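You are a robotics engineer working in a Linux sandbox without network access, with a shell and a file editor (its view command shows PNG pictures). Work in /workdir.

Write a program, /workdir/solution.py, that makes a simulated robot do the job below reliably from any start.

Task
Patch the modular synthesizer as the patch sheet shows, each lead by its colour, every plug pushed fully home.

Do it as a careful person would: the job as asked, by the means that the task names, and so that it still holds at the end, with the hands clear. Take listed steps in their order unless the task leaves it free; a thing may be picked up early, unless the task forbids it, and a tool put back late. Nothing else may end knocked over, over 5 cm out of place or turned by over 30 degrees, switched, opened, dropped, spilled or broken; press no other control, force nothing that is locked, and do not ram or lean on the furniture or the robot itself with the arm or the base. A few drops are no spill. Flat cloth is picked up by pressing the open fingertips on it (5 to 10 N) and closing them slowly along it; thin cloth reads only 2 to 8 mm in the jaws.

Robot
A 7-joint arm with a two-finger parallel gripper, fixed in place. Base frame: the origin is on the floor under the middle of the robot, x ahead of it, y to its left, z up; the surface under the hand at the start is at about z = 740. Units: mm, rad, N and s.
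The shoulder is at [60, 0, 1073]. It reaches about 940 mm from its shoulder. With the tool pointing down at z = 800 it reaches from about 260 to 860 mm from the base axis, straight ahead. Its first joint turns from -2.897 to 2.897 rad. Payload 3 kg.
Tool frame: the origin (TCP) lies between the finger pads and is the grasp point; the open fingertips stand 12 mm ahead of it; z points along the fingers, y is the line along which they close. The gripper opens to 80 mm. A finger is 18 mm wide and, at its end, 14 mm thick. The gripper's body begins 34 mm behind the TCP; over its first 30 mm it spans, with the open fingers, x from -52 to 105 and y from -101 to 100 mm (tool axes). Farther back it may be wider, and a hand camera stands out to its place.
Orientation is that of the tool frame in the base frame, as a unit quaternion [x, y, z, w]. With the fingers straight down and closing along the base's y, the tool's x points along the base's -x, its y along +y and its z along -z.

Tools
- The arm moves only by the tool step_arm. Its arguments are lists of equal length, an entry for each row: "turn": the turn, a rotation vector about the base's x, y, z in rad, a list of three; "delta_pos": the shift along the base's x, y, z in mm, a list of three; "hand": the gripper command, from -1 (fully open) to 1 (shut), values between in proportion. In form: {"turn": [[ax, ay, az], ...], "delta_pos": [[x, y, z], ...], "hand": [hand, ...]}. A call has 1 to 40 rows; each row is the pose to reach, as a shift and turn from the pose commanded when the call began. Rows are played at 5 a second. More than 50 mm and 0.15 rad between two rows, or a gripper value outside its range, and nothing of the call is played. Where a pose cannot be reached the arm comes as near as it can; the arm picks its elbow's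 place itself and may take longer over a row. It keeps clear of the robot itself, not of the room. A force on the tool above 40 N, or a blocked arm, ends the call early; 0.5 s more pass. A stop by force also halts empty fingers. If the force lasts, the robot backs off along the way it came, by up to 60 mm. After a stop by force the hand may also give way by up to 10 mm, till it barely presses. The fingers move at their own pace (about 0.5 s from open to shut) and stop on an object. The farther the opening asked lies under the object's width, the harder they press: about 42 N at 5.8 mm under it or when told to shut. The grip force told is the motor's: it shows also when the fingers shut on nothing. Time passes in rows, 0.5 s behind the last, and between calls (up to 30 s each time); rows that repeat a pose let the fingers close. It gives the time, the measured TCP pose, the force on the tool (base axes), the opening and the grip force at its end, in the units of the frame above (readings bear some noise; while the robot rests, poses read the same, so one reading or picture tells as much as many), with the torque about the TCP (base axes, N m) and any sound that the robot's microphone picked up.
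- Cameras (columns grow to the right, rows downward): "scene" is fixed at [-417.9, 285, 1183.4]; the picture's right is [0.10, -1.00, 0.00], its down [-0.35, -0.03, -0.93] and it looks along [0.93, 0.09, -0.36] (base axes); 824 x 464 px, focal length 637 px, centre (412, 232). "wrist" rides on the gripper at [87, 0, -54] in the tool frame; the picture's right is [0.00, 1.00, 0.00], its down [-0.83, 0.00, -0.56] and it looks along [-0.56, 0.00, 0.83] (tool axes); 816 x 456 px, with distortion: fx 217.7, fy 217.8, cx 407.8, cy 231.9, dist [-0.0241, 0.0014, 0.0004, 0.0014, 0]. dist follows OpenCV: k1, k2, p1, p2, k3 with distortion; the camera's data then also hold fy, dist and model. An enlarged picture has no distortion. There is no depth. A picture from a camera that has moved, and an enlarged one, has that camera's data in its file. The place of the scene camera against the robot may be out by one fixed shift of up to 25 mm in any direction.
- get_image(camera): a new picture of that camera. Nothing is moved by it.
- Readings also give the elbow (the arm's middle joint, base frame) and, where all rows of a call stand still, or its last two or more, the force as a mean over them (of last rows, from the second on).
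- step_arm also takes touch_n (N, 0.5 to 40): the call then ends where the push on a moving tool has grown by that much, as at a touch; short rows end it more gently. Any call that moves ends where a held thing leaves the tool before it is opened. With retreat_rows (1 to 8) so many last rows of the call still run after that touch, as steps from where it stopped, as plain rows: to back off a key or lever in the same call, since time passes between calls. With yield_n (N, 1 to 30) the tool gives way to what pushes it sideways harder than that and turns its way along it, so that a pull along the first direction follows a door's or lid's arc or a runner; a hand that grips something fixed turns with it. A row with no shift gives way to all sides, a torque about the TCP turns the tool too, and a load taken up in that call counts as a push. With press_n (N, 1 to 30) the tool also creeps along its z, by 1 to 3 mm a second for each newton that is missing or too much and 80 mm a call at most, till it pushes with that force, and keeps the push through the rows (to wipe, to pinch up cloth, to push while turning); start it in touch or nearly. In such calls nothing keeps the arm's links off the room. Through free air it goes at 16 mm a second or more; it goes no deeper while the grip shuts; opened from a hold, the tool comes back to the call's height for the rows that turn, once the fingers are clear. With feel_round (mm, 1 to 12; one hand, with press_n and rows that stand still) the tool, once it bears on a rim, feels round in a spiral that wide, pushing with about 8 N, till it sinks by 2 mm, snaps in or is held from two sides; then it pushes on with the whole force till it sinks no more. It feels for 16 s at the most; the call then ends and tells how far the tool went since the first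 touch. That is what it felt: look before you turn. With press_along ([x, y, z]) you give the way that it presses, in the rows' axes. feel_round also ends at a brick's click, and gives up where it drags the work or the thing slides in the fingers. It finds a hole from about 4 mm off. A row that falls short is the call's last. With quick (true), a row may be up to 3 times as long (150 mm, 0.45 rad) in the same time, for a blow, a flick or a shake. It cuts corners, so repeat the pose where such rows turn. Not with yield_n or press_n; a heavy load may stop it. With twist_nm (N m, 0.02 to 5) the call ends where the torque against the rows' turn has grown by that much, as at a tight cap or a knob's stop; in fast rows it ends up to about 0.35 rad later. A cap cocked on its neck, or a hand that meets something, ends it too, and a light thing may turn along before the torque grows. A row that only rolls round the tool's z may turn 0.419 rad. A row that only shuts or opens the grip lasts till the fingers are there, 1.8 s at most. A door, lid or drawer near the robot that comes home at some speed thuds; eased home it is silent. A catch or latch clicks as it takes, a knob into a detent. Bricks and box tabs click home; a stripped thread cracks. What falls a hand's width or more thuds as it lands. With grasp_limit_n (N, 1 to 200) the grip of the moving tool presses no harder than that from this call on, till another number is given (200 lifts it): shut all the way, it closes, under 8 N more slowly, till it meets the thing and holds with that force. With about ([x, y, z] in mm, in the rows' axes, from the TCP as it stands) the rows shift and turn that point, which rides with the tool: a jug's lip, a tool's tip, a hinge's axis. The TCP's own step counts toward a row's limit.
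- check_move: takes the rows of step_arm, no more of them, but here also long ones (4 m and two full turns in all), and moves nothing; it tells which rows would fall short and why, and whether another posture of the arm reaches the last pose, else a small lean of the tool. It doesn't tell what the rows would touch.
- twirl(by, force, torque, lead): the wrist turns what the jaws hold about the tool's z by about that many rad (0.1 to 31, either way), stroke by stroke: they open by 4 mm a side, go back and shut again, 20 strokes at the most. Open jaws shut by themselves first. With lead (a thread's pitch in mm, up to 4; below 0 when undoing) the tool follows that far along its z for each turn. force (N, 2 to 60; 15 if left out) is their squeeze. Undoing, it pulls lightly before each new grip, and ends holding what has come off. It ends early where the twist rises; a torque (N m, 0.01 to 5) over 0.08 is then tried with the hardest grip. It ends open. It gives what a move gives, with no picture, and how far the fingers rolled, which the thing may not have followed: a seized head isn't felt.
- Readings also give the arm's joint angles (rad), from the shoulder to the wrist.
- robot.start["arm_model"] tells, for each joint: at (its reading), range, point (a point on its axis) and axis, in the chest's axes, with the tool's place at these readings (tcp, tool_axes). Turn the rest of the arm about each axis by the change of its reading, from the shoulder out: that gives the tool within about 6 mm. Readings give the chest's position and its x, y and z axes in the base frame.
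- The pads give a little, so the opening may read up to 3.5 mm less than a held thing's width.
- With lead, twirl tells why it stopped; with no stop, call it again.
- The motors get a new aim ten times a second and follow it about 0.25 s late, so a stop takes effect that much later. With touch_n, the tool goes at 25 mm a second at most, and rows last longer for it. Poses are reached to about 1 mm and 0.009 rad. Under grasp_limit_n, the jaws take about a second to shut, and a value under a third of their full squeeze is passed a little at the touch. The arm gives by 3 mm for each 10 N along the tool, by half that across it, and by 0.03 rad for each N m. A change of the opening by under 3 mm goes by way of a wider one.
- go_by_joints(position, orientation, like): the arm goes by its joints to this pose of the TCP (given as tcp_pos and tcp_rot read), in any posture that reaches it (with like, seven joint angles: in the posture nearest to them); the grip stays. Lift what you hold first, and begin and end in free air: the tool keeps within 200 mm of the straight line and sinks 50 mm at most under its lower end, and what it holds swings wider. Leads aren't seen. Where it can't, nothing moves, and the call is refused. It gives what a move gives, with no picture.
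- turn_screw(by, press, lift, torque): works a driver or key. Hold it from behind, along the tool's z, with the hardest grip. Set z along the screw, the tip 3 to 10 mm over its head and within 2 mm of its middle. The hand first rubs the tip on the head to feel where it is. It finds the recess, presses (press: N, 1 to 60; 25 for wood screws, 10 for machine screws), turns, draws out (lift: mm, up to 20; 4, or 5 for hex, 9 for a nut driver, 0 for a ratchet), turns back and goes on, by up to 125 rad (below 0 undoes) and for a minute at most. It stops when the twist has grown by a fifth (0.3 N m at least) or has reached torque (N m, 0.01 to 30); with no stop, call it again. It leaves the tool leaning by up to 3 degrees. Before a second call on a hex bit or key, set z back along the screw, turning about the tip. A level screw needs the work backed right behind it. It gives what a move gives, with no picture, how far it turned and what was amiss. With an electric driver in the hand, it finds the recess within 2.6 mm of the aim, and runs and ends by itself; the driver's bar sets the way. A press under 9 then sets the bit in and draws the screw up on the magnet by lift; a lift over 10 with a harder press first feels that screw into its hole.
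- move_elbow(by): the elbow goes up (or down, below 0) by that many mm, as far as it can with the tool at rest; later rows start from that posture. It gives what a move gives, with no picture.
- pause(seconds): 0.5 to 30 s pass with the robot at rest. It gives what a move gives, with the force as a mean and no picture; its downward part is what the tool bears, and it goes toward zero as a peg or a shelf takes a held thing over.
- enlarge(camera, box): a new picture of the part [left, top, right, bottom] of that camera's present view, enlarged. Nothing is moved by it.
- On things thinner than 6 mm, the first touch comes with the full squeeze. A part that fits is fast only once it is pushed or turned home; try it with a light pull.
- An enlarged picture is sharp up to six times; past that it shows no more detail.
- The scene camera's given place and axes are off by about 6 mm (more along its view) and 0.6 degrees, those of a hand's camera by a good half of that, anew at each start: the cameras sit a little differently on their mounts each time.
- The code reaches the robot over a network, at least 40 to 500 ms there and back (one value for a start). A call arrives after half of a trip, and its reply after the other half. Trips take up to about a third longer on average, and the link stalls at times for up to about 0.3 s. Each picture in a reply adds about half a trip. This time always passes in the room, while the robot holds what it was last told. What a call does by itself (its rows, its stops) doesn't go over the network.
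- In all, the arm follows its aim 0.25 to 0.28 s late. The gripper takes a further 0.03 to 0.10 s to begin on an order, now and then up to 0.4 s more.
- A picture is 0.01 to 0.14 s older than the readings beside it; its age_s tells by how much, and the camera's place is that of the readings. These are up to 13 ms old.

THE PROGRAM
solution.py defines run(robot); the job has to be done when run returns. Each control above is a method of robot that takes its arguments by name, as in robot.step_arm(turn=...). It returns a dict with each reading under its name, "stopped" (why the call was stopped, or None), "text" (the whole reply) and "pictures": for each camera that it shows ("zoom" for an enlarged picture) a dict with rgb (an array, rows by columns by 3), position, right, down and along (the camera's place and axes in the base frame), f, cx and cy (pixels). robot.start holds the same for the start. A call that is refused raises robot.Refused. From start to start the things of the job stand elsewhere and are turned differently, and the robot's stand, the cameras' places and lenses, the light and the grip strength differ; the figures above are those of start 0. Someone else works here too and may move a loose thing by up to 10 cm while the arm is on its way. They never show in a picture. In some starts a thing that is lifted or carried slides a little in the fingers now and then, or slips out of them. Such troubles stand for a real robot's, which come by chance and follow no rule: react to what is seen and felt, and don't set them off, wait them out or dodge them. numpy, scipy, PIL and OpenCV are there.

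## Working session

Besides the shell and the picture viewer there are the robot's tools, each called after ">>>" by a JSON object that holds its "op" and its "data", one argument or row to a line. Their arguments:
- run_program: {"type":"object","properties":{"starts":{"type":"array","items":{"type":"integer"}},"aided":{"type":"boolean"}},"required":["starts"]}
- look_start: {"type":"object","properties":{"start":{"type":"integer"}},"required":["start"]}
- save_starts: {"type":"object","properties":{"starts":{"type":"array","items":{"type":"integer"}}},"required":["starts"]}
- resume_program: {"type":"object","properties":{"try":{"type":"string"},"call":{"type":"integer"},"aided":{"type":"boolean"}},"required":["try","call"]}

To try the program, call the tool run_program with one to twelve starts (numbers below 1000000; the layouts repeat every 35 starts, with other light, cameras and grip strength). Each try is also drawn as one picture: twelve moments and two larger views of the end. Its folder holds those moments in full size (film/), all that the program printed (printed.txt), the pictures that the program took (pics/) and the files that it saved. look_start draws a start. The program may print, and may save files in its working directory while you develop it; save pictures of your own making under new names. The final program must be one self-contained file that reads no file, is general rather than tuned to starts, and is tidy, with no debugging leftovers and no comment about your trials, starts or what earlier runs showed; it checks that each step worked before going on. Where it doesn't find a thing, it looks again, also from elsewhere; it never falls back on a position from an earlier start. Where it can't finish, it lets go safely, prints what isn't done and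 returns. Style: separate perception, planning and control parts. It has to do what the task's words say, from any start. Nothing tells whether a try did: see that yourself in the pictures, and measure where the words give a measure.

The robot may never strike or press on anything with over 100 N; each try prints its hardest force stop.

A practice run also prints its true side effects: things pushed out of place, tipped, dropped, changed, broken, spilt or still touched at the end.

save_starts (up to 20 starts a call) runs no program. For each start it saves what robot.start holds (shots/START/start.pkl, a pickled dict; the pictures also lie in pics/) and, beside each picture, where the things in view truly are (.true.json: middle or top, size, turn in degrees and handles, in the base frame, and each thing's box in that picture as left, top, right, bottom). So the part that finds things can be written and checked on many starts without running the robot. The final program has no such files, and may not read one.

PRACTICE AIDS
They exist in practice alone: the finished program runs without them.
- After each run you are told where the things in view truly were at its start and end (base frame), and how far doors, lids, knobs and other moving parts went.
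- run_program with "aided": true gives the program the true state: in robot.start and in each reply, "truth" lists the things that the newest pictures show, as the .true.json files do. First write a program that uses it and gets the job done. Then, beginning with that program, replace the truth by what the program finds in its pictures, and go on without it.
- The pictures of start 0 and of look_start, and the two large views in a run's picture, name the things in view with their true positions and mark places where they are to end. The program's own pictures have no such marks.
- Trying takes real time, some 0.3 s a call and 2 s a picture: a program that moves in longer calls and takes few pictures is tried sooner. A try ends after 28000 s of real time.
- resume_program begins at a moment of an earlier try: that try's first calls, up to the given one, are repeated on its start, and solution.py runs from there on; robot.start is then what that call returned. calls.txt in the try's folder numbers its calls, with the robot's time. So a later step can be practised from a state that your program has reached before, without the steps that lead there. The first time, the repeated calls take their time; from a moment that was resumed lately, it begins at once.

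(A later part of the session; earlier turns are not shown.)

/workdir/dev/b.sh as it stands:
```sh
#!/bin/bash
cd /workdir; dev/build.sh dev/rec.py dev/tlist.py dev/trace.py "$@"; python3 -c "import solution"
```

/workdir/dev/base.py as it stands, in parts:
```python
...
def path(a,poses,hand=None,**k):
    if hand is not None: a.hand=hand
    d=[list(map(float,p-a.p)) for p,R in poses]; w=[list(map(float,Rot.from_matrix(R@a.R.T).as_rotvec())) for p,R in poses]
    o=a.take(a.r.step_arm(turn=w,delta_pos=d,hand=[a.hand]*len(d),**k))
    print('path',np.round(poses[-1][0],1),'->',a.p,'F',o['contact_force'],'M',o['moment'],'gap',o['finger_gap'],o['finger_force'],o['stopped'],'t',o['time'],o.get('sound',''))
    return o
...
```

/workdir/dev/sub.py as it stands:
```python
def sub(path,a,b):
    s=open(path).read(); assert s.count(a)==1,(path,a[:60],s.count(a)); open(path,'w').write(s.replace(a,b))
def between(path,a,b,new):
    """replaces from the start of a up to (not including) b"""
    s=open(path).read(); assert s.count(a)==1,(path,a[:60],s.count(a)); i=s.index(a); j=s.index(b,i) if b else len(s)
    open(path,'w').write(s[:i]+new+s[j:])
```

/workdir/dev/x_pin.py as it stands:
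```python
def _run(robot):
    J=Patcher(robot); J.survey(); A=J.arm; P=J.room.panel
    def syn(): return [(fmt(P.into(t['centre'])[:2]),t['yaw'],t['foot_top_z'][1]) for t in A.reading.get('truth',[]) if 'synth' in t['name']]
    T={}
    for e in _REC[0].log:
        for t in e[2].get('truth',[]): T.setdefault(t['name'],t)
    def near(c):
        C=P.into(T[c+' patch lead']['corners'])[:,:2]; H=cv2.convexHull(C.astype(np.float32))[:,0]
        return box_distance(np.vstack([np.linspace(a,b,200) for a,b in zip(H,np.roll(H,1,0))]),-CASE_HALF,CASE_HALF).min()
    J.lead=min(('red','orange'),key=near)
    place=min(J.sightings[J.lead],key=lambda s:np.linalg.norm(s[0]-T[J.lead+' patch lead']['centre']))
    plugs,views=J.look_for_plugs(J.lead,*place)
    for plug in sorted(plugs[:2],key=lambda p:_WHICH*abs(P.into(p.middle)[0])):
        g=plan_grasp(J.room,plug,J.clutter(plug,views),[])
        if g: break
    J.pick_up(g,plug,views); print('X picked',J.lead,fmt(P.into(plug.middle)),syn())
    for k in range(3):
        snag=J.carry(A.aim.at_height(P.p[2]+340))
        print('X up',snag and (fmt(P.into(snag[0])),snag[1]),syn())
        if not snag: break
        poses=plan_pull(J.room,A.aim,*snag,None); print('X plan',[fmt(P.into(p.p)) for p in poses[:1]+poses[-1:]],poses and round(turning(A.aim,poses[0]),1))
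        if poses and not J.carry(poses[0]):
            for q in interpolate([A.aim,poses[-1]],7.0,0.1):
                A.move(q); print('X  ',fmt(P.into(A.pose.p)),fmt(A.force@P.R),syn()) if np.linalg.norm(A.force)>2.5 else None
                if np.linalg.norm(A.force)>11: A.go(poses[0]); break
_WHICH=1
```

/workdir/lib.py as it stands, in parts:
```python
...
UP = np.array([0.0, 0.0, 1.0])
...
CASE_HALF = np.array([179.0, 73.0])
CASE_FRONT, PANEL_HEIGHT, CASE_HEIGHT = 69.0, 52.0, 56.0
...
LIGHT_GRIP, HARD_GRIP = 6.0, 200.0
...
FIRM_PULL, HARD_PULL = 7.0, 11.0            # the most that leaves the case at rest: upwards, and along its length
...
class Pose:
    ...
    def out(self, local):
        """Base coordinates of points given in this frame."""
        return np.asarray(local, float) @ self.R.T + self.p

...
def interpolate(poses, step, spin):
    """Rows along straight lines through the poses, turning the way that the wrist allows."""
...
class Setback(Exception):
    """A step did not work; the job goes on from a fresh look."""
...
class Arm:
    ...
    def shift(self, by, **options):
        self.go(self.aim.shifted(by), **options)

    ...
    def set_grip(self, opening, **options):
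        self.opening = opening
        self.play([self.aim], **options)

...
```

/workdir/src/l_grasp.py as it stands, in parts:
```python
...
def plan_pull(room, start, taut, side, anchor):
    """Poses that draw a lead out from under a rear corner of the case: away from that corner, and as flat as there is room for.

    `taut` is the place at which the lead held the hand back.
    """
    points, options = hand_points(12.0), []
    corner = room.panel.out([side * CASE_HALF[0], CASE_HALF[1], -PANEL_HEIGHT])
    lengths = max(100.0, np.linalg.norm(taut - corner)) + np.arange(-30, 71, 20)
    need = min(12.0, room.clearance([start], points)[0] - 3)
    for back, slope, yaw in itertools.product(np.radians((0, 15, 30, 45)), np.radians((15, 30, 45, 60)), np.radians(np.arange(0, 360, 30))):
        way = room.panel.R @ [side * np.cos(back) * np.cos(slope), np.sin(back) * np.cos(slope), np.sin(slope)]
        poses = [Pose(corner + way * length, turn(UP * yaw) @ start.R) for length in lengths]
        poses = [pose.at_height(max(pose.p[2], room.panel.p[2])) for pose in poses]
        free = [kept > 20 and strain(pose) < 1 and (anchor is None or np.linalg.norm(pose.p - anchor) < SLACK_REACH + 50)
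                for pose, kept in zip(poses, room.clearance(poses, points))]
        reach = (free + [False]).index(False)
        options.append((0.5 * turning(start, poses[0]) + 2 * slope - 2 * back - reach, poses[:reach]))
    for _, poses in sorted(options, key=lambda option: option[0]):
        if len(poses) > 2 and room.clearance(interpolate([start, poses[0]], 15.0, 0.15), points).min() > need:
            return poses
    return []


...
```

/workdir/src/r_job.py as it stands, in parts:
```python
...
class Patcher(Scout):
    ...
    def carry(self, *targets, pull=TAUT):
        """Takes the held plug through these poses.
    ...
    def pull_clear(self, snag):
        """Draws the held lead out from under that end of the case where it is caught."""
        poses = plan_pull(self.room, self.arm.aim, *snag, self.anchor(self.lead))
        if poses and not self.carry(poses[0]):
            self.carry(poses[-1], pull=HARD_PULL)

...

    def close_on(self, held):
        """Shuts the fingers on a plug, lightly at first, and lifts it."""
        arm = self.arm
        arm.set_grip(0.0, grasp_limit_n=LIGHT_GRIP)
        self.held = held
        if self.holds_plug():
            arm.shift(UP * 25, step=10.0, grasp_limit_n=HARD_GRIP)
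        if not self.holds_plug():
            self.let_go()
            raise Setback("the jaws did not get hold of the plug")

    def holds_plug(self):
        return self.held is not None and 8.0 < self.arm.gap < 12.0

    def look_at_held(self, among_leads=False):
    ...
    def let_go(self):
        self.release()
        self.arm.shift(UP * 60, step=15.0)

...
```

View /workdir/v/x.png

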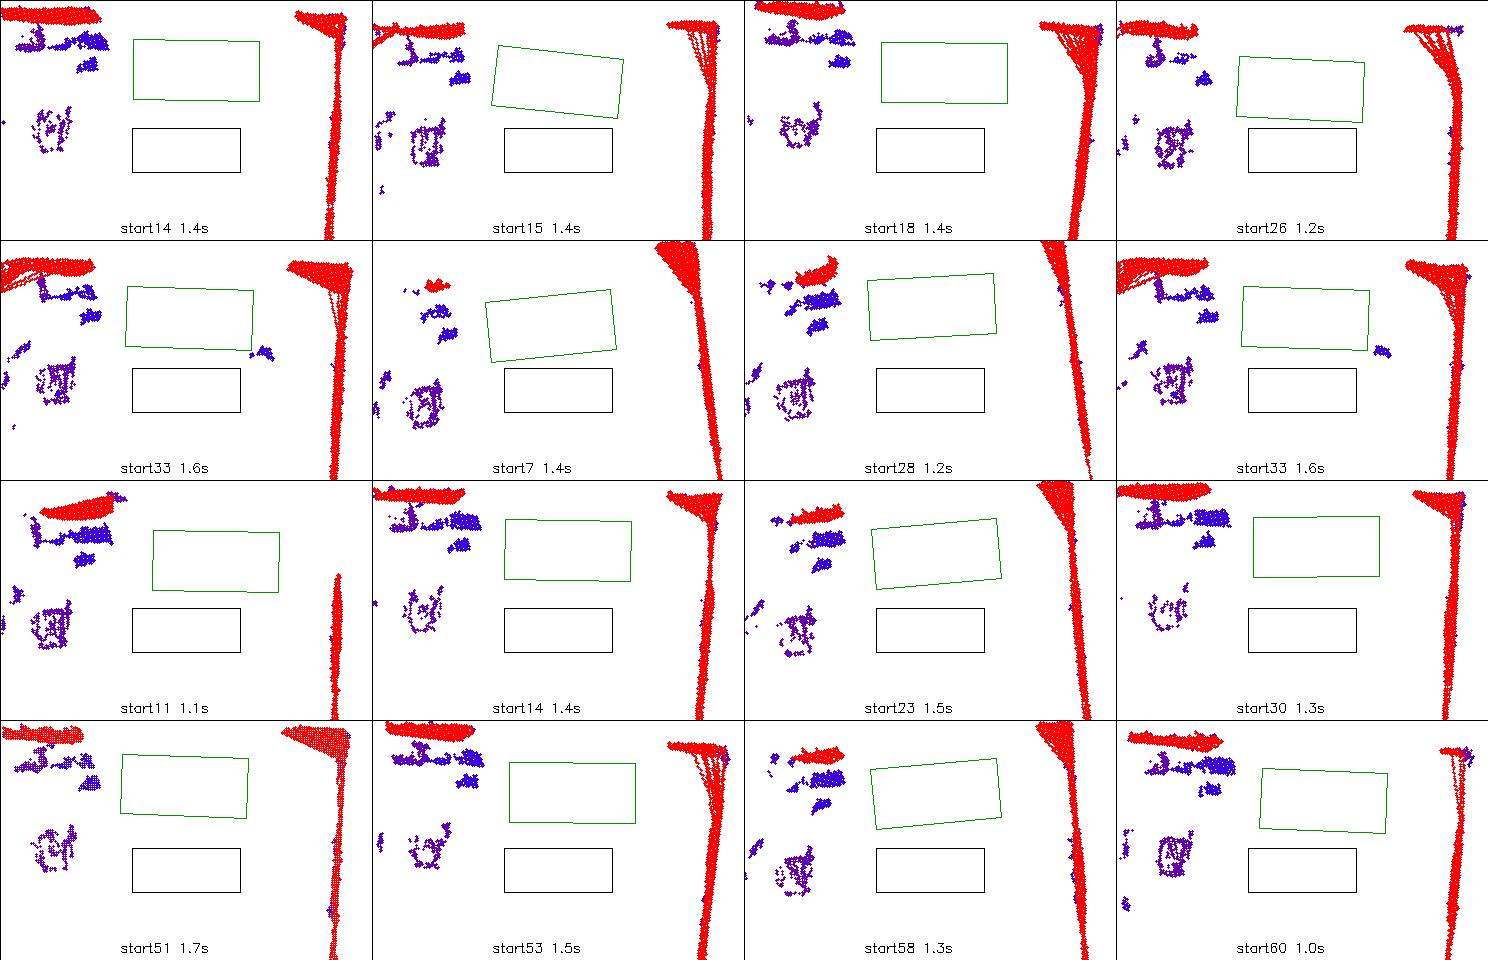

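>>> {"op": "run_program", "data": {
  "starts": [60,58,49,46],
  "aided": true
}}

```text
start 60: the program crashed; ended at 52 s after 34 calls; force stops 0; side effects: none; picture: runs/030_start60/film.png
truly, at the start (base frame, mm): blue patch lead middle [142.0, 581.0, 742.0]; blue patch plug middle [56.0, 502.0, 745.0], turned -26.0 degrees; blue patch plug middle [97.0, 482.0, 745.0], turned -26.0 degrees; red patch lead middle [232.0, 538.0, 742.0]; red patch plug middle [146.0, 465.0, 745.0], turned -38.0 degrees; red patch plug middle [182.0, 437.0, 745.0], turned -38.0 degrees; green patch lead middle [255.0, 216.0, 742.0]; green patch plug middle [126.0, 361.0, 745.0], turned -141.0 degrees; green patch plug middle [384.0, 71.0, 745.0], turned -141.0 degrees; orange patch lead middle [555.0, 213.0, 742.0]; orange patch plug middle [492.0, 119.0, 745.0], turned -22.0 degrees; orange patch plug middle [534.0, 102.0, 745.0], turned -22.0 degrees; purple patch lead middle [768.0, 114.0, 742.0]; purple patch plug middle [656.0, 99.0, 745.0], turned -71.0 degrees; purple patch plug middle [671.0, 56.0, 745.0], turned -71.0 degrees; modular synthesizer middle [381.0, 322.0, 768.0], turned -40.0 degrees
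truly, at the end (base frame, mm): blue patch lead middle [142.0, 581.0, 742.0]; blue patch plug middle [56.0, 502.0, 745.0], turned -26.0 degrees; blue patch plug middle [97.0, 482.0, 745.0], turned -26.0 degrees; red patch lead middle [232.0, 538.0, 742.0]; red patch plug middle [146.0, 465.0, 745.0], turned -38.0 degrees; red patch plug middle [182.0, 437.0, 745.0], turned -38.0 degrees; green patch lead middle [255.0, 216.0, 742.0]; green patch plug middle [126.0, 361.0, 745.0], turned -141.0 degrees; green patch plug middle [384.0, 71.0, 745.0], turned -141.0 degrees; orange patch lead middle [555.0, 213.0, 742.0]; orange patch plug middle [493.0, 119.0, 745.0], turned -20.0 degrees; orange patch plug middle [534.0, 102.0, 746.0], turned -22.0 degrees; purple patch lead middle [768.0, 114.0, 742.0]; purple patch plug middle [656.0, 99.0, 745.0], turned -71.0 degrees; purple patch plug middle [671.0, 56.0, 745.0], turned -71.0 degrees; modular synthesizer middle [381.0, 322.0, 768.0], turned -40.0 degrees
                                                                                                                                                                                                                                                                                                                                                                                                                                                                                                                                                                                                                                                                                                                                                                                                                                                                                                                                                                                                                                                                                                                                                                                                                                                                                                                                                                                                                              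                                                                                                                                                                                                                                                                     
RESULT 0 t 51.5
Traceback (most recent call last):
  File "solution.py", line 2038, in run
    try: _run(robot)
         ~~~~^^^^^^^
  File "solution.py", line 2059, in _run
    J.pick_up(g,plug,views); print('X picked',J.lead,fmt(P.into(plug.middle)),syn())
    ~~~~~~~~~^^^^^^^^^^^^^^
  File "solution.py", line 1620, in pick_up
    self.close_on(self.lower_round(grasp))
    ~~~~~~~~~~~~~^^^^^^^^^^^^^^^^^^^^^^^^^
  File "solution.py", line 2022, in g
    res=f(*a,**k); return res
  File "solution.py", line 1646, in close_on
    raise Setback("the jaws did not get hold of the plug")
<run_path>.Setback: the jaws did not get hold of the plug

start 58: the program ran to its end; ended at 77 s after 43 calls; force stops 0; side effects: orange patch a is still touched; picture: runs/030_start58/film.png
truly, at the start (base frame, mm): blue patch lead middle [226.0, 473.0, 742.0]; blue patch plug middle [113.0, 469.0, 745.0], turned -76.0 degrees; blue patch plug middle [123.0, 424.0, 745.0], turned -76.0 degrees; red patch lead middle [309.0, 405.0, 742.0]; red patch plug middle [208.0, 352.0, 745.0], turned -51.0 degrees; red patch plug middle [237.0, 317.0, 745.0], turned -51.0 degrees; green patch lead middle [326.0, 124.0, 742.0]; green patch plug middle [193.0, 264.0, 745.0], turned -140.0 degrees; green patch plug middle [460.0, -17.0, 745.0], turned -140.0 degrees; orange patch lead middle [626.0, 102.0, 742.0]; orange patch plug middle [552.0, 16.0, 745.0], turned -29.0 degrees; orange patch plug middle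 [592.0, -6.0, 745.0], turned -29.0 degrees; purple patch lead middle [638.0, 11.0, 742.0]; purple patch plug middle [560.0, -74.0, 745.0], turned -26.0 degrees; purple patch plug middle [602.0, -94.0, 745.0], turned -26.0 degrees; modular synthesizer middle [457.0, 234.0, 768.0], turned -49.0 degrees
truly, at the end (base frame, mm): blue patch lead middle [226.0, 473.0, 742.0]; blue patch plug middle [113.0, 469.0, 745.0], turned -76.0 degrees; blue patch plug middle [123.0, 424.0, 745.0], turned -76.0 degrees; red patch lead middle [309.0, 405.0, 742.0]; red patch plug middle [208.0, 352.0, 745.0], turned -51.0 degrees; red patch plug middle [237.0, 317.0, 745.0], turned -51.0 degrees; green patch lead middle [326.0, 124.0, 742.0]; green patch plug middle [193.0, 264.0, 745.0], turned -140.0 degrees; green patch plug middle [460.0, -17.0, 745.0], turned -140.0 degrees; orange patch lead middle [636.0, 105.0, 750.0]; orange patch plug middle [662.0, 82.0, 786.0], turned 2.0 degrees; orange patch plug middle [585.0, -18.0, 746.0], turned -35.0 degrees; purple patch lead middle [639.0, 11.0, 742.0]; modular synthesizer middle [449.0, 223.0, 768.0], turned -54.0 degrees; patch sheet middle [663.0, 385.0, 873.0], turned -44.0 degrees
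                                                                                                                                                                                                                                                                                                                                                                                                                                                                                                                                                                                                                                                                                                                                                                                                                                                                                                                                                                                                                                                                                                                                                                                                                                                                                                                                                                                                                                                                                                                                                                                                                                                                                                                                                                                                                                                                                                                                                                                                                                                                                                                                                                                                                                                                                                                                                                                                                                                                                                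                                                                                   
RESULT 0 t 76.8

start 49: the program ran to its end; ended at 74 s after 43 calls; force stops 0; side effects: red patch b is still touched; picture: runs/030_start49/film.png
truly, at the start (base frame, mm): blue patch lead middle [266.0, 557.0, 742.0]; blue patch plug middle [179.0, 485.0, 745.0], turned -39.0 degrees; blue patch plug middle [215.0, 456.0, 745.0], turned -38.0 degrees; red patch lead middle [402.0, 522.0, 742.0]; red patch plug middle [293.0, 511.0, 745.0], turned -69.0 degrees; red patch plug middle [295.0, 482.0, 745.0], turned -80.0 degrees; green patch lead middle [453.0, 226.0, 742.0]; green patch plug middle [314.0, 361.0, 745.0], turned -137.0 degrees; green patch plug middle [592.0, 91.0, 745.0], turned -137.0 degrees; orange patch lead middle [775.0, 287.0, 742.0]; orange patch plug middle [727.0, 195.0, 745.0], turned -50.0 degrees; purple patch lead middle [823.0, 125.0, 742.0]; purple patch plug middle [710.0, 118.0, 745.0], turned -75.0 degrees; purple patch plug middle [722.0, 74.0, 745.0], turned -75.0 degrees; modular synthesizer middle [517.0, 362.0, 768.0], turned -42.0 degrees; address label middle [214.0, 706.0, 815.0], turned -45.0 degrees
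truly, at the end (base frame, mm): blue patch lead middle [266.0, 557.0, 742.0]; blue patch plug middle [179.0, 485.0, 745.0], turned -39.0 degrees; blue patch plug middle [215.0, 456.0, 745.0], turned -38.0 degrees; red patch lead middle [411.0, 535.0, 746.0]; red patch plug middle [293.0, 511.0, 746.0], turned -69.0 degrees; red patch plug middle [355.0, 555.0, 777.0], turned -70.0 degrees; green patch lead middle [453.0, 226.0, 742.0]; green patch plug middle [314.0, 361.0, 745.0], turned -137.0 degrees; green patch plug middle [592.0, 91.0, 745.0], turned -137.0 degrees; purple patch lead middle [823.0, 125.0, 742.0]; purple patch plug middle [710.0, 118.0, 745.0], turned -75.0 degrees; purple patch plug middle [722.0, 74.0, 745.0], turned -75.0 degrees; address label middle [214.0, 706.0, 815.0], turned -45.0 degrees; label feeder middle [232.0, 724.0, 777.0], turned -45.0 degrees; modular synthesizer middle [514.0, 361.0, 768.0], turned -40.0 degrees; grommet box middle [461.0, 798.0, 755.0], turned -39.0 degrees
                                                                                                                                                                                                                                                                                                                                                                                                                                                                                                                                                                                                                                                                                                                                                                                                                                                                                                                                                                                                                                                                                                                                                                                                                                                                                                                                                                                                                    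                                                                                                                                                                                                                                                                                                                                                                                                                                                                                                                                                                                                                                                                                                                                                                                                                                                                                                                                                                                                                                                                                                                                                               
RESULT 0 t 73.6

start 46: the program crashed; ended at 50 s after 32 calls; force stops 0; side effects: none; picture: runs/030_start46/film.png
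truly, at the start (base frame, mm): blue patch lead middle [188.0, 631.0, 742.0]; blue patch plug middle [99.0, 556.0, 745.0], turned -26.0 degrees; blue patch plug middle [140.0, 535.0, 745.0], turned -26.0 degrees; red patch lead middle [343.0, 526.0, 742.0]; red patch plug middle [230.0, 517.0, 745.0], turned -74.0 degrees; red patch plug middle [243.0, 473.0, 745.0], turned -74.0 degrees; green patch lead middle [304.0, 271.0, 742.0]; green patch plug middle [165.0, 405.0, 745.0], turned -137.0 degrees; green patch plug middle [444.0, 136.0, 745.0], turned -137.0 degrees; orange patch lead middle [666.0, 256.0, 742.0]; orange patch plug middle [604.0, 201.0, 745.0], turned -21.0 degrees; orange patch plug middle [647.0, 185.0, 745.0], turned -21.0 degrees; purple patch lead middle [780.0, 126.0, 742.0]; purple patch plug middle [670.0, 100.0, 745.0], turned -65.0 degrees; purple patch plug middle [689.0, 58.0, 745.0], turned -65.0 degrees; modular synthesizer middle [434.0, 357.0, 768.0], turned -44.0 degrees
truly, at the end (base frame, mm): blue patch lead middle [188.0, 631.0, 742.0]; blue patch plug middle [99.0, 556.0, 745.0], turned -26.0 degrees; blue patch plug middle [140.0, 535.0, 745.0], turned -26.0 degrees; red patch lead middle [343.0, 526.0, 742.0]; red patch plug middle [230.0, 517.0, 746.0], turned -74.0 degrees; red patch plug middle [242.0, 477.0, 746.0], turned -79.0 degrees; green patch lead middle [304.0, 271.0, 742.0]; green patch plug middle [165.0, 405.0, 745.0], turned -137.0 degrees; green patch plug middle [444.0, 136.0, 745.0], turned -137.0 degrees; purple patch plug middle [670.0, 100.0, 745.0], turned -65.0 degrees; purple patch plug middle [689.0, 58.0, 745.0], turned -65.0 degrees; modular synthesizer middle [434.0, 357.0, 768.0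], turned -44.0 degrees; address label middle [108.0, 670.0, 815.0], turned -45.0 degrees; label feeder middle [126.0, 689.0, 777.0], turned -45.0 degrees; grommet box middle [355.0, 762.0, 755.0], turned -39.0 degrees; cable tie box middle [422.0, 801.0, 757.0], turned -44.0 degrees
                                                                                                                                                                                                                                                                                                                                                                                                                                                                                                                                                                                                                                                                                                                                                                                                                                                                                                                                                                                                                                                                                                                                                                                                                                                                                                                                                                                                                                                                                                                                                                                                                                                                                                   
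RESULT 0 t 50.4
Traceback (most recent call last):
  File "solution.py", line 2038, in run
    try: _run(robot)
         ~~~~^^^^^^^
  File "solution.py", line 2059, in _run
    J.pick_up(g,plug,views); print('X picked',J.lead,fmt(P.into(plug.middle)),syn())
    ~~~~~~~~~^^^^^^^^^^^^^^
  File "solution.py", line 1620, in pick_up
    self.close_on(self.lower_round(grasp))
    ~~~~~~~~~~~~~^^^^^^^^^^^^^^^^^^^^^^^^^
  File "solution.py", line 2022, in g
    res=f(*a,**k); return res
  File "solution.py", line 1646, in close_on
    raise Setback("the jaws did not get hold of the plug")
<run_path>.Setback: the jaws did not get hold of the plug
```

```bash
cd /workdir && for d in runs/030_*; do echo $d; grep -a "^X" $d/printed.txt | cut -c1-120; done
```

```text
runs/030_start46
runs/030_start49
X picked red [-243.6,-55.8,-46.6] [('[0.5,0.6]', -42.0, 797.0)]
X up ('[-236.2,-46.4,1.2]', np.float64(-1.0)) [('[-1.1,-2.2]', -40.0, 797.0)]
X plan ['[-256.,150.,0.]', '[-324.3,218.3,3.1]'] 0.5
X up ('[-241.4,15.7,27.8]', np.float64(-1.0)) [('[-1.1,-2.2]', -40.0, 797.0)]
X plan ['[-238.,132.,0.]', '[-306.3,200.3,0.]'] 0.0
X up ('[-247.3,18.8,24.]', np.float64(-1.0)) [('[-1.1,-2.2]', -40.0, 797.0)]
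X plan ['[-237.5,131.5,0.]', '[-305.8,199.8,0.]'] 0.0
runs/030_start58
X picked orange [226.7,-67.1,-46.6] [('[-0.,0.3]', -49.0, 796.0)]
X up ('[219.6,-58.5,31.6]', np.float64(1.0)) [('[3.8,-12.2]', -54.0, 796.0)]
X plan ['[259.2,153.2,13.5]', '[320.5,214.5,63.5]'] 0.0
X up ('[243.8,61.2,54.5]', np.float64(1.0)) [('[3.8,-12.2]', -54.0, 796.0)]
X plan ['[258.7,119.,0.]', '[342.3,167.3,0.]'] 0.0
X up ('[238.8,62.7,58.4]', np.float64(1.0)) [('[3.8,-12.2]', -54.0, 796.0)]
X plan ['[259.3,119.3,0.]', '[342.9,167.6,0.]'] 0.0
runs/030_start60
```

```bash
cd /workdir && python3 dev/calls.py 030_start58 28-42 | cut -c1-170;  python3 dev/calls.py 030_start49 28-38 | cut -c1-170; python3 dev/calls.py 030_start60 26-34 | cut -c1-170; python3 dev/calls.py 030_start46 26-34 | cut -c1-170; python3 dev/calls.py 029_start58 97-101 111-113 | cut -c1-190;  python3 dev/calls.py 029_start51 156-159 | cut -c1-190
```

```text
28 t40 r2 d(0,-0,-12) h0.07  -> (222.4,-61.2,-21.4) y-39 z(-0,-0) F(0,1,-0) g36.8/0  |o(9.1,2.2,24.6)t90 z745
29 t42 r14 d(0,0,-21) h0.07 touch=2.5 -> (222.7,-60.3,-38.5) y-39 z(-0,-0) F(1,-1,1) g36.8/0 stopped in row 11: the force on th |o(9.4,3.2,7.5)t90 z745
30 t45 r1 d(0,0,0) h1.00 lim=6.0 -> (221.6,-59.6,-38.1) y-39 z(-0,-0) F(-0,2,0) g11.7/5  |o(10.7,1.1,6.9)t89 z746
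31 t46 r3 d(0,0,25) h1.00 lim=200.0 -> (222.4,-57.4,-13.6) y-39 z(-0,0) F(-1,6,-3) g9.6/44  |o(9.6,0.3,7.4)t89 z770
32 t49 r12 d(0,0,353) h1.00 touch=3.5 -> (219.6,-58.5,31.6) y-39 z(0,0) F(0,1,-2) g9.6/44 stopped in row 2:  |o(10.0,0.5,6.6)t90 z816
33 t50 r2 d(0,0,-45) h1.00  -> (222.4,-58.7,-12.0) y-39 z(-0,0) F(0,-1,0) g9.6/44  |o(9.7,0.2,7.0)t90 z772
34 t58 r8 d(37,214,27) h1.00 touch=3.5 -> (249.6,102.4,10.2) y-39 z(0,0) F(-1,-2,-1) g9.6/44 stopped in row 6:  |o(9.9,0.3,7.2)t90 z794
35 t59 r2 d(-7,-41,-5) h1.00  -> (241.8,62.0,5.1) y-39 z(-0,0) F(0,-1,0) g9.6/44  |o(9.6,-0.4,7.1)t90 z789
36 t62 r11 d(0,0,338) h1.00 touch=3.5 -> (243.8,61.2,54.5) y-39 z(0,0) F(-0,-1,-3) g9.6/44 stopped in row 2:  |o(9.5,0.3,7.5)t90 z838
37 t63 r2 d(0,0,-53) h1.00  -> (242.1,62.3,2.1) y-39 z(-0,0) F(-0,1,0) g9.6/44  |o(10.6,-0.0,7.1)t90 z786
38 t67 r3 d(15,57,-2) h1.00 touch=3.5 -> (256.0,113.6,-2.3) y-39 z(-0,-0) F(-0,-2,-0) g9.6/44 stopped in row 3:  |o(10.4,-0.0,6.7)t90 z782
39 t68 r2 d(-14,-52,2) h1.00  -> (242.1,62.8,0.7) y-39 z(-0,-0) F(-0,0,-0) g9.6/44  |o(9.9,0.3,6.7)t90 z785
40 t71 r11 d(0,0,338) h1.00 touch=3.5 -> (238.8,62.7,58.4) y-39 z(-0,-0) F(0,-1,-2) g9.6/44 stopped in row 3:  |o(10.3,0.1,7.4)t90 z842
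41 t72 r2 d(5,-1,-56) h1.00  -> (246.3,61.1,2.4) y-39 z(-0,-0) F(-0,1,0) g9.6/44  |o(10.6,-0.2,7.4)t90 z786
42 t76 r3 d(16,58,-2) h1.00 touch=3.5 -> (260.4,114.0,-2.4) y-39 z(-0,-0) F(-0,-1,-1) g9.6/44 stopped in row 3:  |o(10.3,0.1,7.6)t90 z781

28 t41 r2 d(-0,0,-12) h0.55  -> (-238.7,-51.6,-17.8) y-129 z(4,10) F(0,0,0) g17.9/0  |r(13.0,0.3,27.4)t90 z745
29 t44 r14 d(0,0,-21) h0.55 touch=2.5 -> (-238.6,-49.8,-37.1) y-129 z(4,10) F(1,-0,-0) g17.9/0 stopped in row 12: the force on th |r(11.2,0.3,8.1)t90 z745
30 t46 r1 d(0,0,0) h1.00 lim=6.0 -> (-238.1,-49.6,-37.2) y-129 z(4,10) F(1,-0,-0) g10.2/6  |r(11.6,-0.4,6.9)t90 z746
31 t47 r3 d(0,0,25) h1.00 lim=200.0 -> (-236.7,-47.0,-12.8) y-130 z(4,10) F(2,4,-2) g9.7/23  |r(11.4,-0.5,7.3)t90 z770
32 t49 r12 d(0,0,352) h1.00 touch=3.5 -> (-236.2,-46.4,1.2) y-129 z(4,10) F(2,2,-2) g9.9/24 stopped in row 1:  |r(11.0,0.4,7.4)t94 z784
33 t50 r1 d(-2,-4,-13) h1.00  -> (-240.4,-51.1,-11.9) y-130 z(4,10) F(3,3,-2) g9.9/24  |r(10.9,0.1,7.3)t94 z771
34 t56 r7 d(-17,200,12) h1.00 touch=3.5 -> (-250.2,56.6,-3.5) y-113 z(1,10) F(2,-1,-1) g9.9/24 stopped in row 4:  |r(11.7,-0.0,7.6)t94 z779
35 t57 r2 d(6,-40,-4) h1.00  -> (-242.9,15.3,-7.3) y-120 z(2,10) F(-0,0,0) g9.9/24  |r(11.1,0.4,7.0)t95 z776
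36 t59 r11 d(0,0,348) h1.00 touch=3.5 -> (-241.4,15.7,27.8) y-120 z(2,10) F(1,-0,-2) g9.9/24 stopped in row 2:  |r(11.5,0.2,7.0)t96 z811
37 t61 r2 d(-3,1,-36) h1.00  -> (-247.5,17.4,-6.0) y-119 z(2,10) F(-0,0,1) g9.9/24  |r(11.2,-0.1,7.3)t96 z777
38 t64 r5 d(6,115,8) h1.00 touch=3.5 -> (-243.7,73.7,-3.4) y-119 z(2,9) F(1,-1,-1) g9.9/24 stopped in row 3:  |r(11.2,0.2,6.9)t96 z780

26 t38 r13 d(-78,-34,-158) h0.07  -> (209.7,-78.3,-8.8) y-43 z(2,2) F(0,0,0) g37.0/0  
27 enlarge
28 t42 r14 d(1,1,-0) h0.28  -> (213.8,-77.6,-9.6) y-58 z(-5,8) F(0,-1,0) g29.1/0  
29 enlarge
30 t44 r4 d(-0,-1,-12) h0.07  -> (211.1,-75.7,-20.5) y-42 z(-2,-2) F(1,-0,-0) g36.8/0  |o(8.2,3.4,27.0)t90 z745
31 t47 r14 d(0,0,-21) h0.07 touch=2.5 -> (210.4,-77.2,-38.3) y-42 z(-2,-2) F(-1,0,-0) g36.8/0 stopped in row 11: the force on th |o(7.8,2.8,9.2)t90 z745
32 t49 r1 d(0,0,0) h1.00 lim=6.0 -> (210.0,-75.8,-38.1) y-42 z(-2,-2) F(-1,3,1) g12.1/5  |o(8.6,0.4,9.2)t90 z745
33 t50 r1 d(0,0,0) h0.50  -> (210.5,-76.7,-38.2) y-42 z(-2,-2) F(-0,1,-1) g20.2/0  |o(8.3,2.2,9.2)t90 z745
34 t52 r4 d(0,0,60) h0.50  -> (211.2,-78.2,22.3) y-42 z(-2,-2) F(1,0,0) g20.2/0  

26 t40 r17 d(76,-41,-158) h-0.20  -> (-211.9,-42.1,-8.8) y-165 z(-1,3) F(-0,-0,1) g48.3/0  
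27 enlarge
28 t42 r2 d(-1,0,-12) h-0.20  -> (-213.3,-42.9,-19.9) y-166 z(1,-3) F(0,-0,0) g48.3/0  |r(6.4,-1.5,26.9)t90 z745
29 t45 r14 d(0,0,-21) h-0.20 touch=2.5 -> (-213.9,-41.3,-37.6) y-166 z(1,-3) F(0,-1,0) g48.3/0 stopped in row 12: the force on th |r(6.1,-4.2,9.3)t90 z745
30 t48 r1 d(0,0,0) h1.00 lim=6.0 -> (-214.0,-40.9,-37.2) y-166 z(1,-3) F(0,3,-0) g16.9/4  |r(7.7,-2.0,8.6)t92 z746
31 t49 r1 d(0,0,0) h0.50  -> (-213.5,-41.6,-37.3) y-166 z(1,-3) F(0,2,-0) g20.3/1  |r(7.0,-2.9,8.5)t90 z746
32 t50 r4 d(0,0,60) h0.50  -> (-214.0,-41.4,22.5) y-166 z(1,-3) F(-1,0,-0) g20.0/0  

97 t197 r2 d(0,0,-12) h0.45  -> (-204.9,-100.0,-22.7) y-91 z(0,-0) F(1,0,-0) g21.9/0  |r(11.7,0.5,22.7)t90 z746
98 t200 r14 d(0,0,-21) h0.45 touch=2.5 -> (-204.9,-100.6,-39.1) y-91 z(0,-0) F(1,-10,23) g21.9/0 stopped in row 11: the force on th |r(11.2,0.5,6.2)t90 z746
99 t200 r1 d(0,0,0) h1.00 lim=6.0 -> (-204.7,-100.9,-38.9) y-91 z(0,-0) F(1,1,-0) g18.2/0 stopped in row 1:  |r(11.0,0.7,6.4)t90 z746
100 t202 r1 d(0,0,0) h0.50  -> (-204.9,-100.8,-39.0) y-91 z(0,-0) F(1,-0,1) g19.1/0  |r(11.0,0.5,6.3)t90 z746
101 t203 r4 d(0,0,60) h0.50  -> (-205.0,-100.3,21.4) y-91 z(0,-0) F(0,0,-0) g19.1/0  

111 t217 r2 d(0,-0,-12) h0.45  -> (-252.6,-98.4,-21.5) y-91 z(0,-0) F(-0,0,0) g22.2/0  |r(12.5,-1.7,23.9)t90 z746
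112 t220 r14 d(0,0,-21) h0.45 touch=2.5 -> (-250.4,-99.4,-38.3) y-91 z(0,-0) F(1,0,0) g22.2/0 stopped in row 12: the force on th |r(11.7,0.4,7.1)t90 z746
113 t222 r1 d(0,0,0) h1.00 lim=6.0 -> (-250.5,-99.4,-38.8) y-91 z(0,-0) F(0,0,-0) g9.9/20  |r(11.6,0.3,6.6)t90 z746

156 t326 r2 d(-0,-0,-12) h0.28  -> (-247.8,-108.1,-21.9) y-174 z(0,-0) F(0,-0,1) g28.8/0  |g(11.0,1.1,26.4)t90 z745
157 t329 r14 d(0,0,-21) h0.28 touch=2.5 -> (-248.4,-108.5,-40.8) y-174 z(0,0) F(-0,-1,0) g28.8/0 stopped in row 14: the force on th |g(10.3,1.4,7.5)t90 z745
158 t331 r1 d(0,0,0) h1.00 lim=6.0 -> (-248.5,-108.3,-40.8) y-174 z(0,0) F(-0,1,-0) g9.9/33  |g(11.4,0.4,6.5)t92 z746
159 t332 r3 d(0,0,25) h1.00 lim=200.0 -> (-248.3,-108.8,-16.6) y-174 z(0,0) F(0,0,1) g10.0/43  |g(11.7,-0.1,6.7)t92 z770
```

```bash
cd /workdir && python3 - <<'E'
import sys; sys.path.insert(0,'dev')
from sub import *
sub('src/l_grasp.py','''    corner = room.panel.out([side * CASE_HALF[0], CASE_HALF[1], -PANEL_HEIGHT])
    lengths = max(100.0, np.linalg.norm(taut - corner)) + np.arange(-30, 71, 20)''','''    caught = room.panel.out([side * CASE_HALF[0], 30.0, -PANEL_HEIGHT])
    lengths = max(100.0, np.linalg.norm(taut - caught)) + np.arange(-30, 71, 20)''')
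sub('src/l_grasp.py','Pose(corner + way * length','Pose(caught + way * length')
sub('src/l_grasp.py','''2 * slope - 2 * back - reach''','''2 * slope + 2 * abs(back - slope) - reach''')
sub('src/l_grasp.py','np.radians((0, 15, 30, 45)), np.radians((15, 30, 45, 60))','np.radians((0, 15, 30, 45, 60)), np.radians((15, 30, 45, 60))')
sub('src/l_grasp.py','out from under a rear corner of the case: away from that corner, and as flat as there is room for.','out from under an end of the case: as flat as there is room for, and the steeper the more\n    towards the back, so that the cable slides off the rear corner.')
sub('src/r_job.py','''        if poses and not self.carry(poses[0]):
            self.carry(poses[-1], pull=HARD_PULL)''','''        if poses:
            self.carry(poses[0], poses[-1], pull=HARD_PULL)''')
between('src/r_job.py','    def close_on(self','    def holds_plug','''    def close_on(self, held):
        """Shuts the fingers on a plug, lightly at first, and lifts it off the table."""
        arm = self.arm
        if arm.force[2] > 5.0:
            arm.shift(UP * 1.5)
        arm.set_grip(0.0, grasp_limit_n=LIGHT_GRIP)
        self.held = held
        if 8.0 < arm.gap < 18.0:
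            arm.shift(UP * 12, step=4.0, grasp_limit_n=HARD_GRIP)
        if not self.holds_plug():
            self.let_go()
            raise Setback("the jaws did not get hold of the plug")

''')
sub('dev/x_pin.py','''        if poses and not J.carry(poses[0]):
            for q in interpolate([A.aim,poses[-1]],7.0,0.1):''','''        if poses:
            for q in interpolate([A.aim,poses[0]],25.0,0.14)+interpolate([poses[0],poses[-1]],7.0,0.1):''')
sub('dev/x_pin.py','_WHICH=1','_WHICH=-1')
E
dev/b.sh dev/x_pin.py
```

```text
(no output)
```

>>> {"op": "run_program", "data": {
  "starts": [60,58,49,46],
  "aided": true
}}

```text
start 60: the program ran to its end; ended at 83 s after 56 calls; force stops 0; side effects: orange patch b is still touched; picture: runs/031_start60/film.png
truly, at the start (base frame, mm): blue patch lead middle [142.0, 581.0, 742.0]; blue patch plug middle [56.0, 502.0, 745.0], turned -26.0 degrees; blue patch plug middle [97.0, 482.0, 745.0], turned -26.0 degrees; red patch lead middle [232.0, 538.0, 742.0]; red patch plug middle [146.0, 465.0, 745.0], turned -38.0 degrees; red patch plug middle [182.0, 437.0, 745.0], turned -38.0 degrees; green patch lead middle [255.0, 216.0, 742.0]; green patch plug middle [126.0, 361.0, 745.0], turned -141.0 degrees; green patch plug middle [384.0, 71.0, 745.0], turned -141.0 degrees; orange patch lead middle [555.0, 213.0, 742.0]; orange patch plug middle [492.0, 119.0, 745.0], turned -22.0 degrees; orange patch plug middle [534.0, 102.0, 745.0], turned -22.0 degrees; purple patch lead middle [768.0, 114.0, 742.0]; purple patch plug middle [656.0, 99.0, 745.0], turned -71.0 degrees; purple patch plug middle [671.0, 56.0, 745.0], turned -71.0 degrees; modular synthesizer middle [381.0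, 322.0, 768.0], turned -40.0 degrees
truly, at the end (base frame, mm): blue patch lead middle [142.0, 581.0, 742.0]; blue patch plug middle [56.0, 502.0, 745.0], turned -26.0 degrees; blue patch plug middle [97.0, 482.0, 745.0], turned -26.0 degrees; red patch lead middle [232.0, 538.0, 742.0]; red patch plug middle [146.0, 465.0, 745.0], turned -38.0 degrees; red patch plug middle [182.0, 437.0, 745.0], turned -38.0 degrees; green patch lead middle [255.0, 216.0, 742.0]; green patch plug middle [126.0, 361.0, 745.0], turned -141.0 degrees; green patch plug middle [384.0, 71.0, 745.0], turned -141.0 degrees; orange patch lead middle [729.0, 225.0, 962.0]; orange patch plug middle [700.0, 220.0, 766.0], turned 70.0 degrees; orange patch plug middle [764.0, 179.0, 1127.0], turned -6.0 degrees; purple patch lead middle [768.0, 114.0, 742.0]; purple patch plug middle [656.0, 99.0, 745.0], turned -71.0 degrees; purple patch plug middle [671.0, 56.0, 745.0], turned -71.0 degrees; patch sheet middle [583.0, 454.0, 873.0], turned -42.0 degrees
                                                                                                                                                                                                                                                                                                                                                                                                                                                                                                                                                                                                                                                                                                                                                                                                                                                                                                                                                                                                                                                                                                                                                                                                                                                                                                                                                                                                 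                                                                                                                                                                                                                                                                                                                                                                                                                                                                                                                                                                                                                                                                                                                                                                                                                                                                                                                                                                                                                                                                                                                                                                                  
RESULT 0 t 83.3

start 58: the program ran to its end; ended at 109 s after 86 calls; force stops 0; side effects: orange patch b is still touched; picture: runs/031_start58/film.png
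truly, at the start (base frame, mm): blue patch lead middle [226.0, 473.0, 742.0]; blue patch plug middle [113.0, 469.0, 745.0], turned -76.0 degrees; blue patch plug middle [123.0, 424.0, 745.0], turned -76.0 degrees; red patch lead middle [309.0, 405.0, 742.0]; red patch plug middle [208.0, 352.0, 745.0], turned -51.0 degrees; red patch plug middle [237.0, 317.0, 745.0], turned -51.0 degrees; green patch lead middle [326.0, 124.0, 742.0]; green patch plug middle [193.0, 264.0, 745.0], turned -140.0 degrees; green patch plug middle [460.0, -17.0, 745.0], turned -140.0 degrees; orange patch lead middle [626.0, 102.0, 742.0]; orange patch plug middle [552.0, 16.0, 745.0], turned -29.0 degrees; orange patch plug middle [592.0, -6.0, 745.0], turned -29.0 degrees; purple patch lead middle [638.0, 11.0, 742.0]; purple patch plug middle [560.0, -74.0, 745.0], turned -26.0 degrees; purple patch plug middle [602.0, -94.0, 745.0], turned -26.0 degrees; modular synthesizer middle [457.0, 234.0, 768.0], turned -49.0 degrees
truly, at the end (base frame, mm): blue patch lead middle [226.0, 473.0, 742.0]; blue patch plug middle [113.0, 469.0, 745.0], turned -76.0 degrees; blue patch plug middle [123.0, 424.0, 745.0], turned -76.0 degrees; red patch lead middle [309.0, 405.0, 742.0]; red patch plug middle [208.0, 352.0, 745.0], turned -51.0 degrees; red patch plug middle [237.0, 317.0, 745.0], turned -51.0 degrees; green patch lead middle [326.0, 124.0, 742.0]; green patch plug middle [193.0, 264.0, 745.0], turned -140.0 degrees; green patch plug middle [460.0, -17.0, 745.0], turned -140.0 degrees; orange patch lead middle [790.0, 105.0, 955.0]; orange patch plug middle [800.0, 90.0, 764.0], turned -44.0 degrees; orange patch plug middle [845.0, 96.0, 1124.0], turned 75.0 degrees; purple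 patch lead middle [631.0, 14.0, 742.0]; purple patch plug middle [564.0, -77.0, 746.0], turned -19.0 degrees; purple patch plug middle [602.0, -94.0, 746.0], turned -24.0 degrees
                                                                                                                                                                                                                                                                                                                                                                                                                                                                                                                                                                                                                                                                                                                                                                                                                                                                                                                                                                                                                                                                                                                                                                                                                                                                                                                                                                                                                                                                                                                                                                                                                                                                                                                                                                                                                                                                                                                                                                                                                                                                                                                                                                                                                                                                                                            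                                                                                                                                                                                                                                                                      
RESULT 0 t 108.9

start 49: the program ran to its end; ended at 117 s after 95 calls; force stops 0; side effects: red patch a is still touched; picture: runs/031_start49/film.png
truly, at the start (base frame, mm): blue patch lead middle [266.0, 557.0, 742.0]; blue patch plug middle [179.0, 485.0, 745.0], turned -39.0 degrees; blue patch plug middle [215.0, 456.0, 745.0], turned -38.0 degrees; red patch lead middle [402.0, 522.0, 742.0]; red patch plug middle [293.0, 511.0, 745.0], turned -69.0 degrees; red patch plug middle [295.0, 482.0, 745.0], turned -80.0 degrees; green patch lead middle [453.0, 226.0, 742.0]; green patch plug middle [314.0, 361.0, 745.0], turned -137.0 degrees; green patch plug middle [592.0, 91.0, 745.0], turned -137.0 degrees; orange patch lead middle [775.0, 287.0, 742.0]; orange patch plug middle [727.0, 195.0, 745.0], turned -50.0 degrees; purple patch lead middle [823.0, 125.0, 742.0]; purple patch plug middle [710.0, 118.0, 745.0], turned -75.0 degrees; purple patch plug middle [722.0, 74.0, 745.0], turned -75.0 degrees; modular synthesizer middle [517.0, 362.0, 768.0], turned -42.0 degrees; address label middle [214.0, 706.0, 815.0], turned -45.0 degrees
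truly, at the end (base frame, mm): blue patch lead middle [265.0, 557.0, 742.0]; blue patch plug middle [179.0, 485.0, 746.0], turned -39.0 degrees; blue patch plug middle [215.0, 456.0, 746.0], turned -38.0 degrees; red patch lead middle [193.0, 663.0, 836.0]; red patch plug middle [94.0, 761.0, 963.0], turned -48.0 degrees; red patch plug middle [278.0, 529.0, 748.0], turned 132.0 degrees; green patch lead middle [453.0, 226.0, 742.0]; green patch plug middle [314.0, 361.0, 745.0], turned -137.0 degrees; green patch plug middle [592.0, 91.0, 745.0], turned -137.0 degrees; orange patch lead middle [775.0, 287.0, 742.0]; purple patch lead middle [823.0, 125.0, 742.0]; purple patch plug middle [710.0, 118.0, 745.0], turned -75.0 degrees; purple patch plug middle [722.0, 74.0, 745.0], turned -75.0 degrees; address label middle [213.0, 706.0, 827.0], turned -45.0 degrees; red tape gun middle [86.0, 795.0, 769.0], turned 45.0 degrees; label feeder middle [232.0, 724.0, 777.0], turned -45.0 degrees
                                                                                                                                                                                                                                                                                                                                                                                                                                                                                                                                                                                                                                                                                                                                                                                                                                                                                                                                                                                                                                                                                                                                                                                                                                                                                                                                                                                                                                              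                                                                                                                                                                                                                                                                                                                                                                                                                                                                                                                                                                                                                                                                                                                                                                                                                                                                                                                                                                                                                                                                                                                                    
RESULT 0 t 117.1

start 46: the program ran to its end; ended at 131 s after 101 calls; force stops 0; side effects: red patch a is still touched; picture: runs/031_start46/film.png
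truly, at the start (base frame, mm): blue patch lead middle [188.0, 631.0, 742.0]; blue patch plug middle [99.0, 556.0, 745.0], turned -26.0 degrees; blue patch plug middle [140.0, 535.0, 745.0], turned -26.0 degrees; red patch lead middle [343.0, 526.0, 742.0]; red patch plug middle [230.0, 517.0, 745.0], turned -74.0 degrees; red patch plug middle [243.0, 473.0, 745.0], turned -74.0 degrees; green patch lead middle [304.0, 271.0, 742.0]; green patch plug middle [165.0, 405.0, 745.0], turned -137.0 degrees; green patch plug middle [444.0, 136.0, 745.0], turned -137.0 degrees; orange patch lead middle [666.0, 256.0, 742.0]; orange patch plug middle [604.0, 201.0, 745.0], turned -21.0 degrees; orange patch plug middle [647.0, 185.0, 745.0], turned -21.0 degrees; purple patch lead middle [780.0, 126.0, 742.0]; purple patch plug middle [670.0, 100.0, 745.0], turned -65.0 degrees; purple patch plug middle [689.0, 58.0, 745.0], turned -65.0 degrees; modular synthesizer middle [434.0, 357.0, 768.0], turned -44.0 degrees
truly, at the end (base frame, mm): blue patch lead middle [187.0, 631.0, 742.0]; blue patch plug middle [99.0, 556.0, 746.0], turned -26.0 degrees; blue patch plug middle [140.0, 535.0, 746.0], turned -25.0 degrees; red patch lead middle [169.0, 668.0, 1054.0]; red patch plug middle [105.0, 697.0, 1219.0], turned -104.0 degrees; red patch plug middle [163.0, 668.0, 858.0], turned -17.0 degrees; green patch lead middle [304.0, 271.0, 742.0]; green patch plug middle [165.0, 405.0, 745.0], turned -137.0 degrees; green patch plug middle [444.0, 136.0, 745.0], turned -137.0 degrees; orange patch lead middle [666.0, 256.0, 742.0]; orange patch plug middle [647.0, 185.0, 745.0], turned -21.0 degrees; purple patch lead middle [780.0, 126.0, 742.0]; purple patch plug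 middle [670.0, 100.0, 745.0], turned -65.0 degrees; purple patch plug middle [689.0, 58.0, 745.0], turned -65.0 degrees; address label middle [108.0, 670.0, 815.0], turned -45.0 degrees; label feeder middle [126.0, 689.0, 777.0], turned -45.0 degrees
                                                                                                                                                                                                                                                                                                                                                                                                                                                                                                                                                                                                                                                                                                                                                                                                                                                                                                                                                                                                                                                                                                                                                                                                                                                                                                                                                                                                                                                                                                                                                                                                                                                                                                                                                                                                                                                                                                                                                                                                                                                                                                                                                                                                                                    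                                                                                                                                                                                                                                                                                                                                              
RESULT 0 t 131.0
```

```bash
cd /workdir && for d in runs/031_*; do echo $d; grep -a "^X" $d/printed.txt | sed 's/np.float64//; s/[()'"'"']//g' | cut -c1-100; done
```

```text
runs/031_start46
X picked red [-257.2,-21.9,-46.6] []
X up [-253.3,-14.9,159.2], -1.0 []
X plan [[-327.8,115.9,47.2], [-402.8,159.2,97.2]] 0.0
X   [-362.2,134.8,70.3] [2.2,-1.1,-1.5] []
X   [-367.7,137.6,72.7] [3.3,-0.2,-1.9] []
X   [-371.1,140.9,75.9] [3.4,-1.7,-1.7] []
X   [-376.4,144.4,78.8] [5.1,-1.6,-2.9] []
X   [-380.9,146.1,81.8] [4.6,-1.5,-3.5] []
X   [-384.8,149.5,84.6] [6.,-2.4,-4.4] []
X   [-391.2,151.8,88.3] [4.8,-2.2,-2.8] []
X   [-395.9,155.5,92.7] [4.3,-2.2,-4.] []
X   [-401.,158.1,95.1] [5.5,-2.9,-3.6] []
X up [-403.5,157.6,294.8], -1.0 []
X plan [[-527.4,30.,149.2], [-596.7,30.,189.2]] 0.0
X up [-592.5,28.9,249.1], -1.0 []
X plan [[-419.7,30.,365.], [-459.7,30.,434.3]] 0.0
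runs/031_start49
X picked red [-265.,-34.6,-46.6] [[0.6,0.5], -42.0, 797.0]
X up [-262.7,-25.6,118.2], -1.0 [[0.6,0.5], -42.0, 797.0]
X plan [[-304.8,102.6,31.9], [-379.8,145.9,81.9]] 0.0
X   [-339.1,123.5,53.1] [2.4,-0.9,-1.2] []
X   [-343.8,126.2,56.] [2.9,-1.6,-2.4] []
X   [-349.3,129.2,58.1] [2.7,-1.7,-2.4] []
X   [-356.2,134.,61.6] [4.6,-2.6,-2.8] []
X   [-360.5,137.,65.4] [4.6,-2.,-2.9] []
X   [-365.1,139.5,68.9] [5.6,-2.7,-4.1] []
X   [-372.1,143.,73.6] [4.5,-1.6,-1.7] []
X   [-374.6,145.2,75.4] [4.1,-1.2,-3.3] []
X up [-375.2,145.5,90.2], -1.0 []
X plan [[-378.5,83.4,67.2], [-462.1,105.9,117.2]] 0.0
X   [-397.9,89.1,76.] [3.2,-1.,-2.2] []
X   [-403.7,90.9,79.6] [3.8,-0.9,-2.6] []
X   [-408.6,92.3,82.7] [3.9,-1.4,-3.9] []
X   [-413.6,93.7,85.] [4.9,-1.3,-3.6] []
X   [-419.9,94.7,89.3] [6.,-1.5,-3.1] []
X   [-425.1,96.7,93.] [5.,-1.7,-1.9] []
X up [-463.7,105.2,200.2], -1.0 []
X plan [[-488.8,30.,126.9], [-575.4,30.,176.9]] 0.0
runs/031_start58
X picked orange [269.7,-51.4,-46.6] [[0.7,1.], -49.0, 796.0]
X up [267.9,-51.3,136.2], 1.0 [[0.8,-0.4], -50.0, 796.0]
X plan [[275.7,126.7,84.8], [325.7,176.7,155.5]] 0.0
X   [303.9,155.7,124.4] [-3.2,-2.4,-3.5] []
X   [307.8,158.5,125.7] [-3.8,-3.7,-5.1] []
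X   [311.,161.3,130.] [-4.4,-4.2,-6.4] []
X up [325.8,174.6,317.1], 1.0 []
X plan [[317.9,168.9,288.1], [353.2,204.2,374.7]] 1.6
X up None []
runs/031_start60
X picked orange [257.8,-69.6,-46.6] [[-0.9,0.9], -40.0, 797.0]
X up [251.6,-61.4,106.6], 1.0 [[-0.3,0.1], -40.0, 797.0]
X plan [[304.2,102.3,31.4], [379.2,145.6,81.4]] 0.0
X   [347.8,127.8,61.6] [-2.7,-0.4,-1.3] []
X   [353.7,130.9,65.8] [-2.7,-0.8,-1.7] []
X   [362.8,136.9,71.2] [-4.1,-1.7,-3.5] []
X   [367.2,138.3,74.3] [-4.5,-2.7,-3.1] []
X   [371.3,142.1,76.4] [-4.,-2.2,-4.] []
X up None []
```

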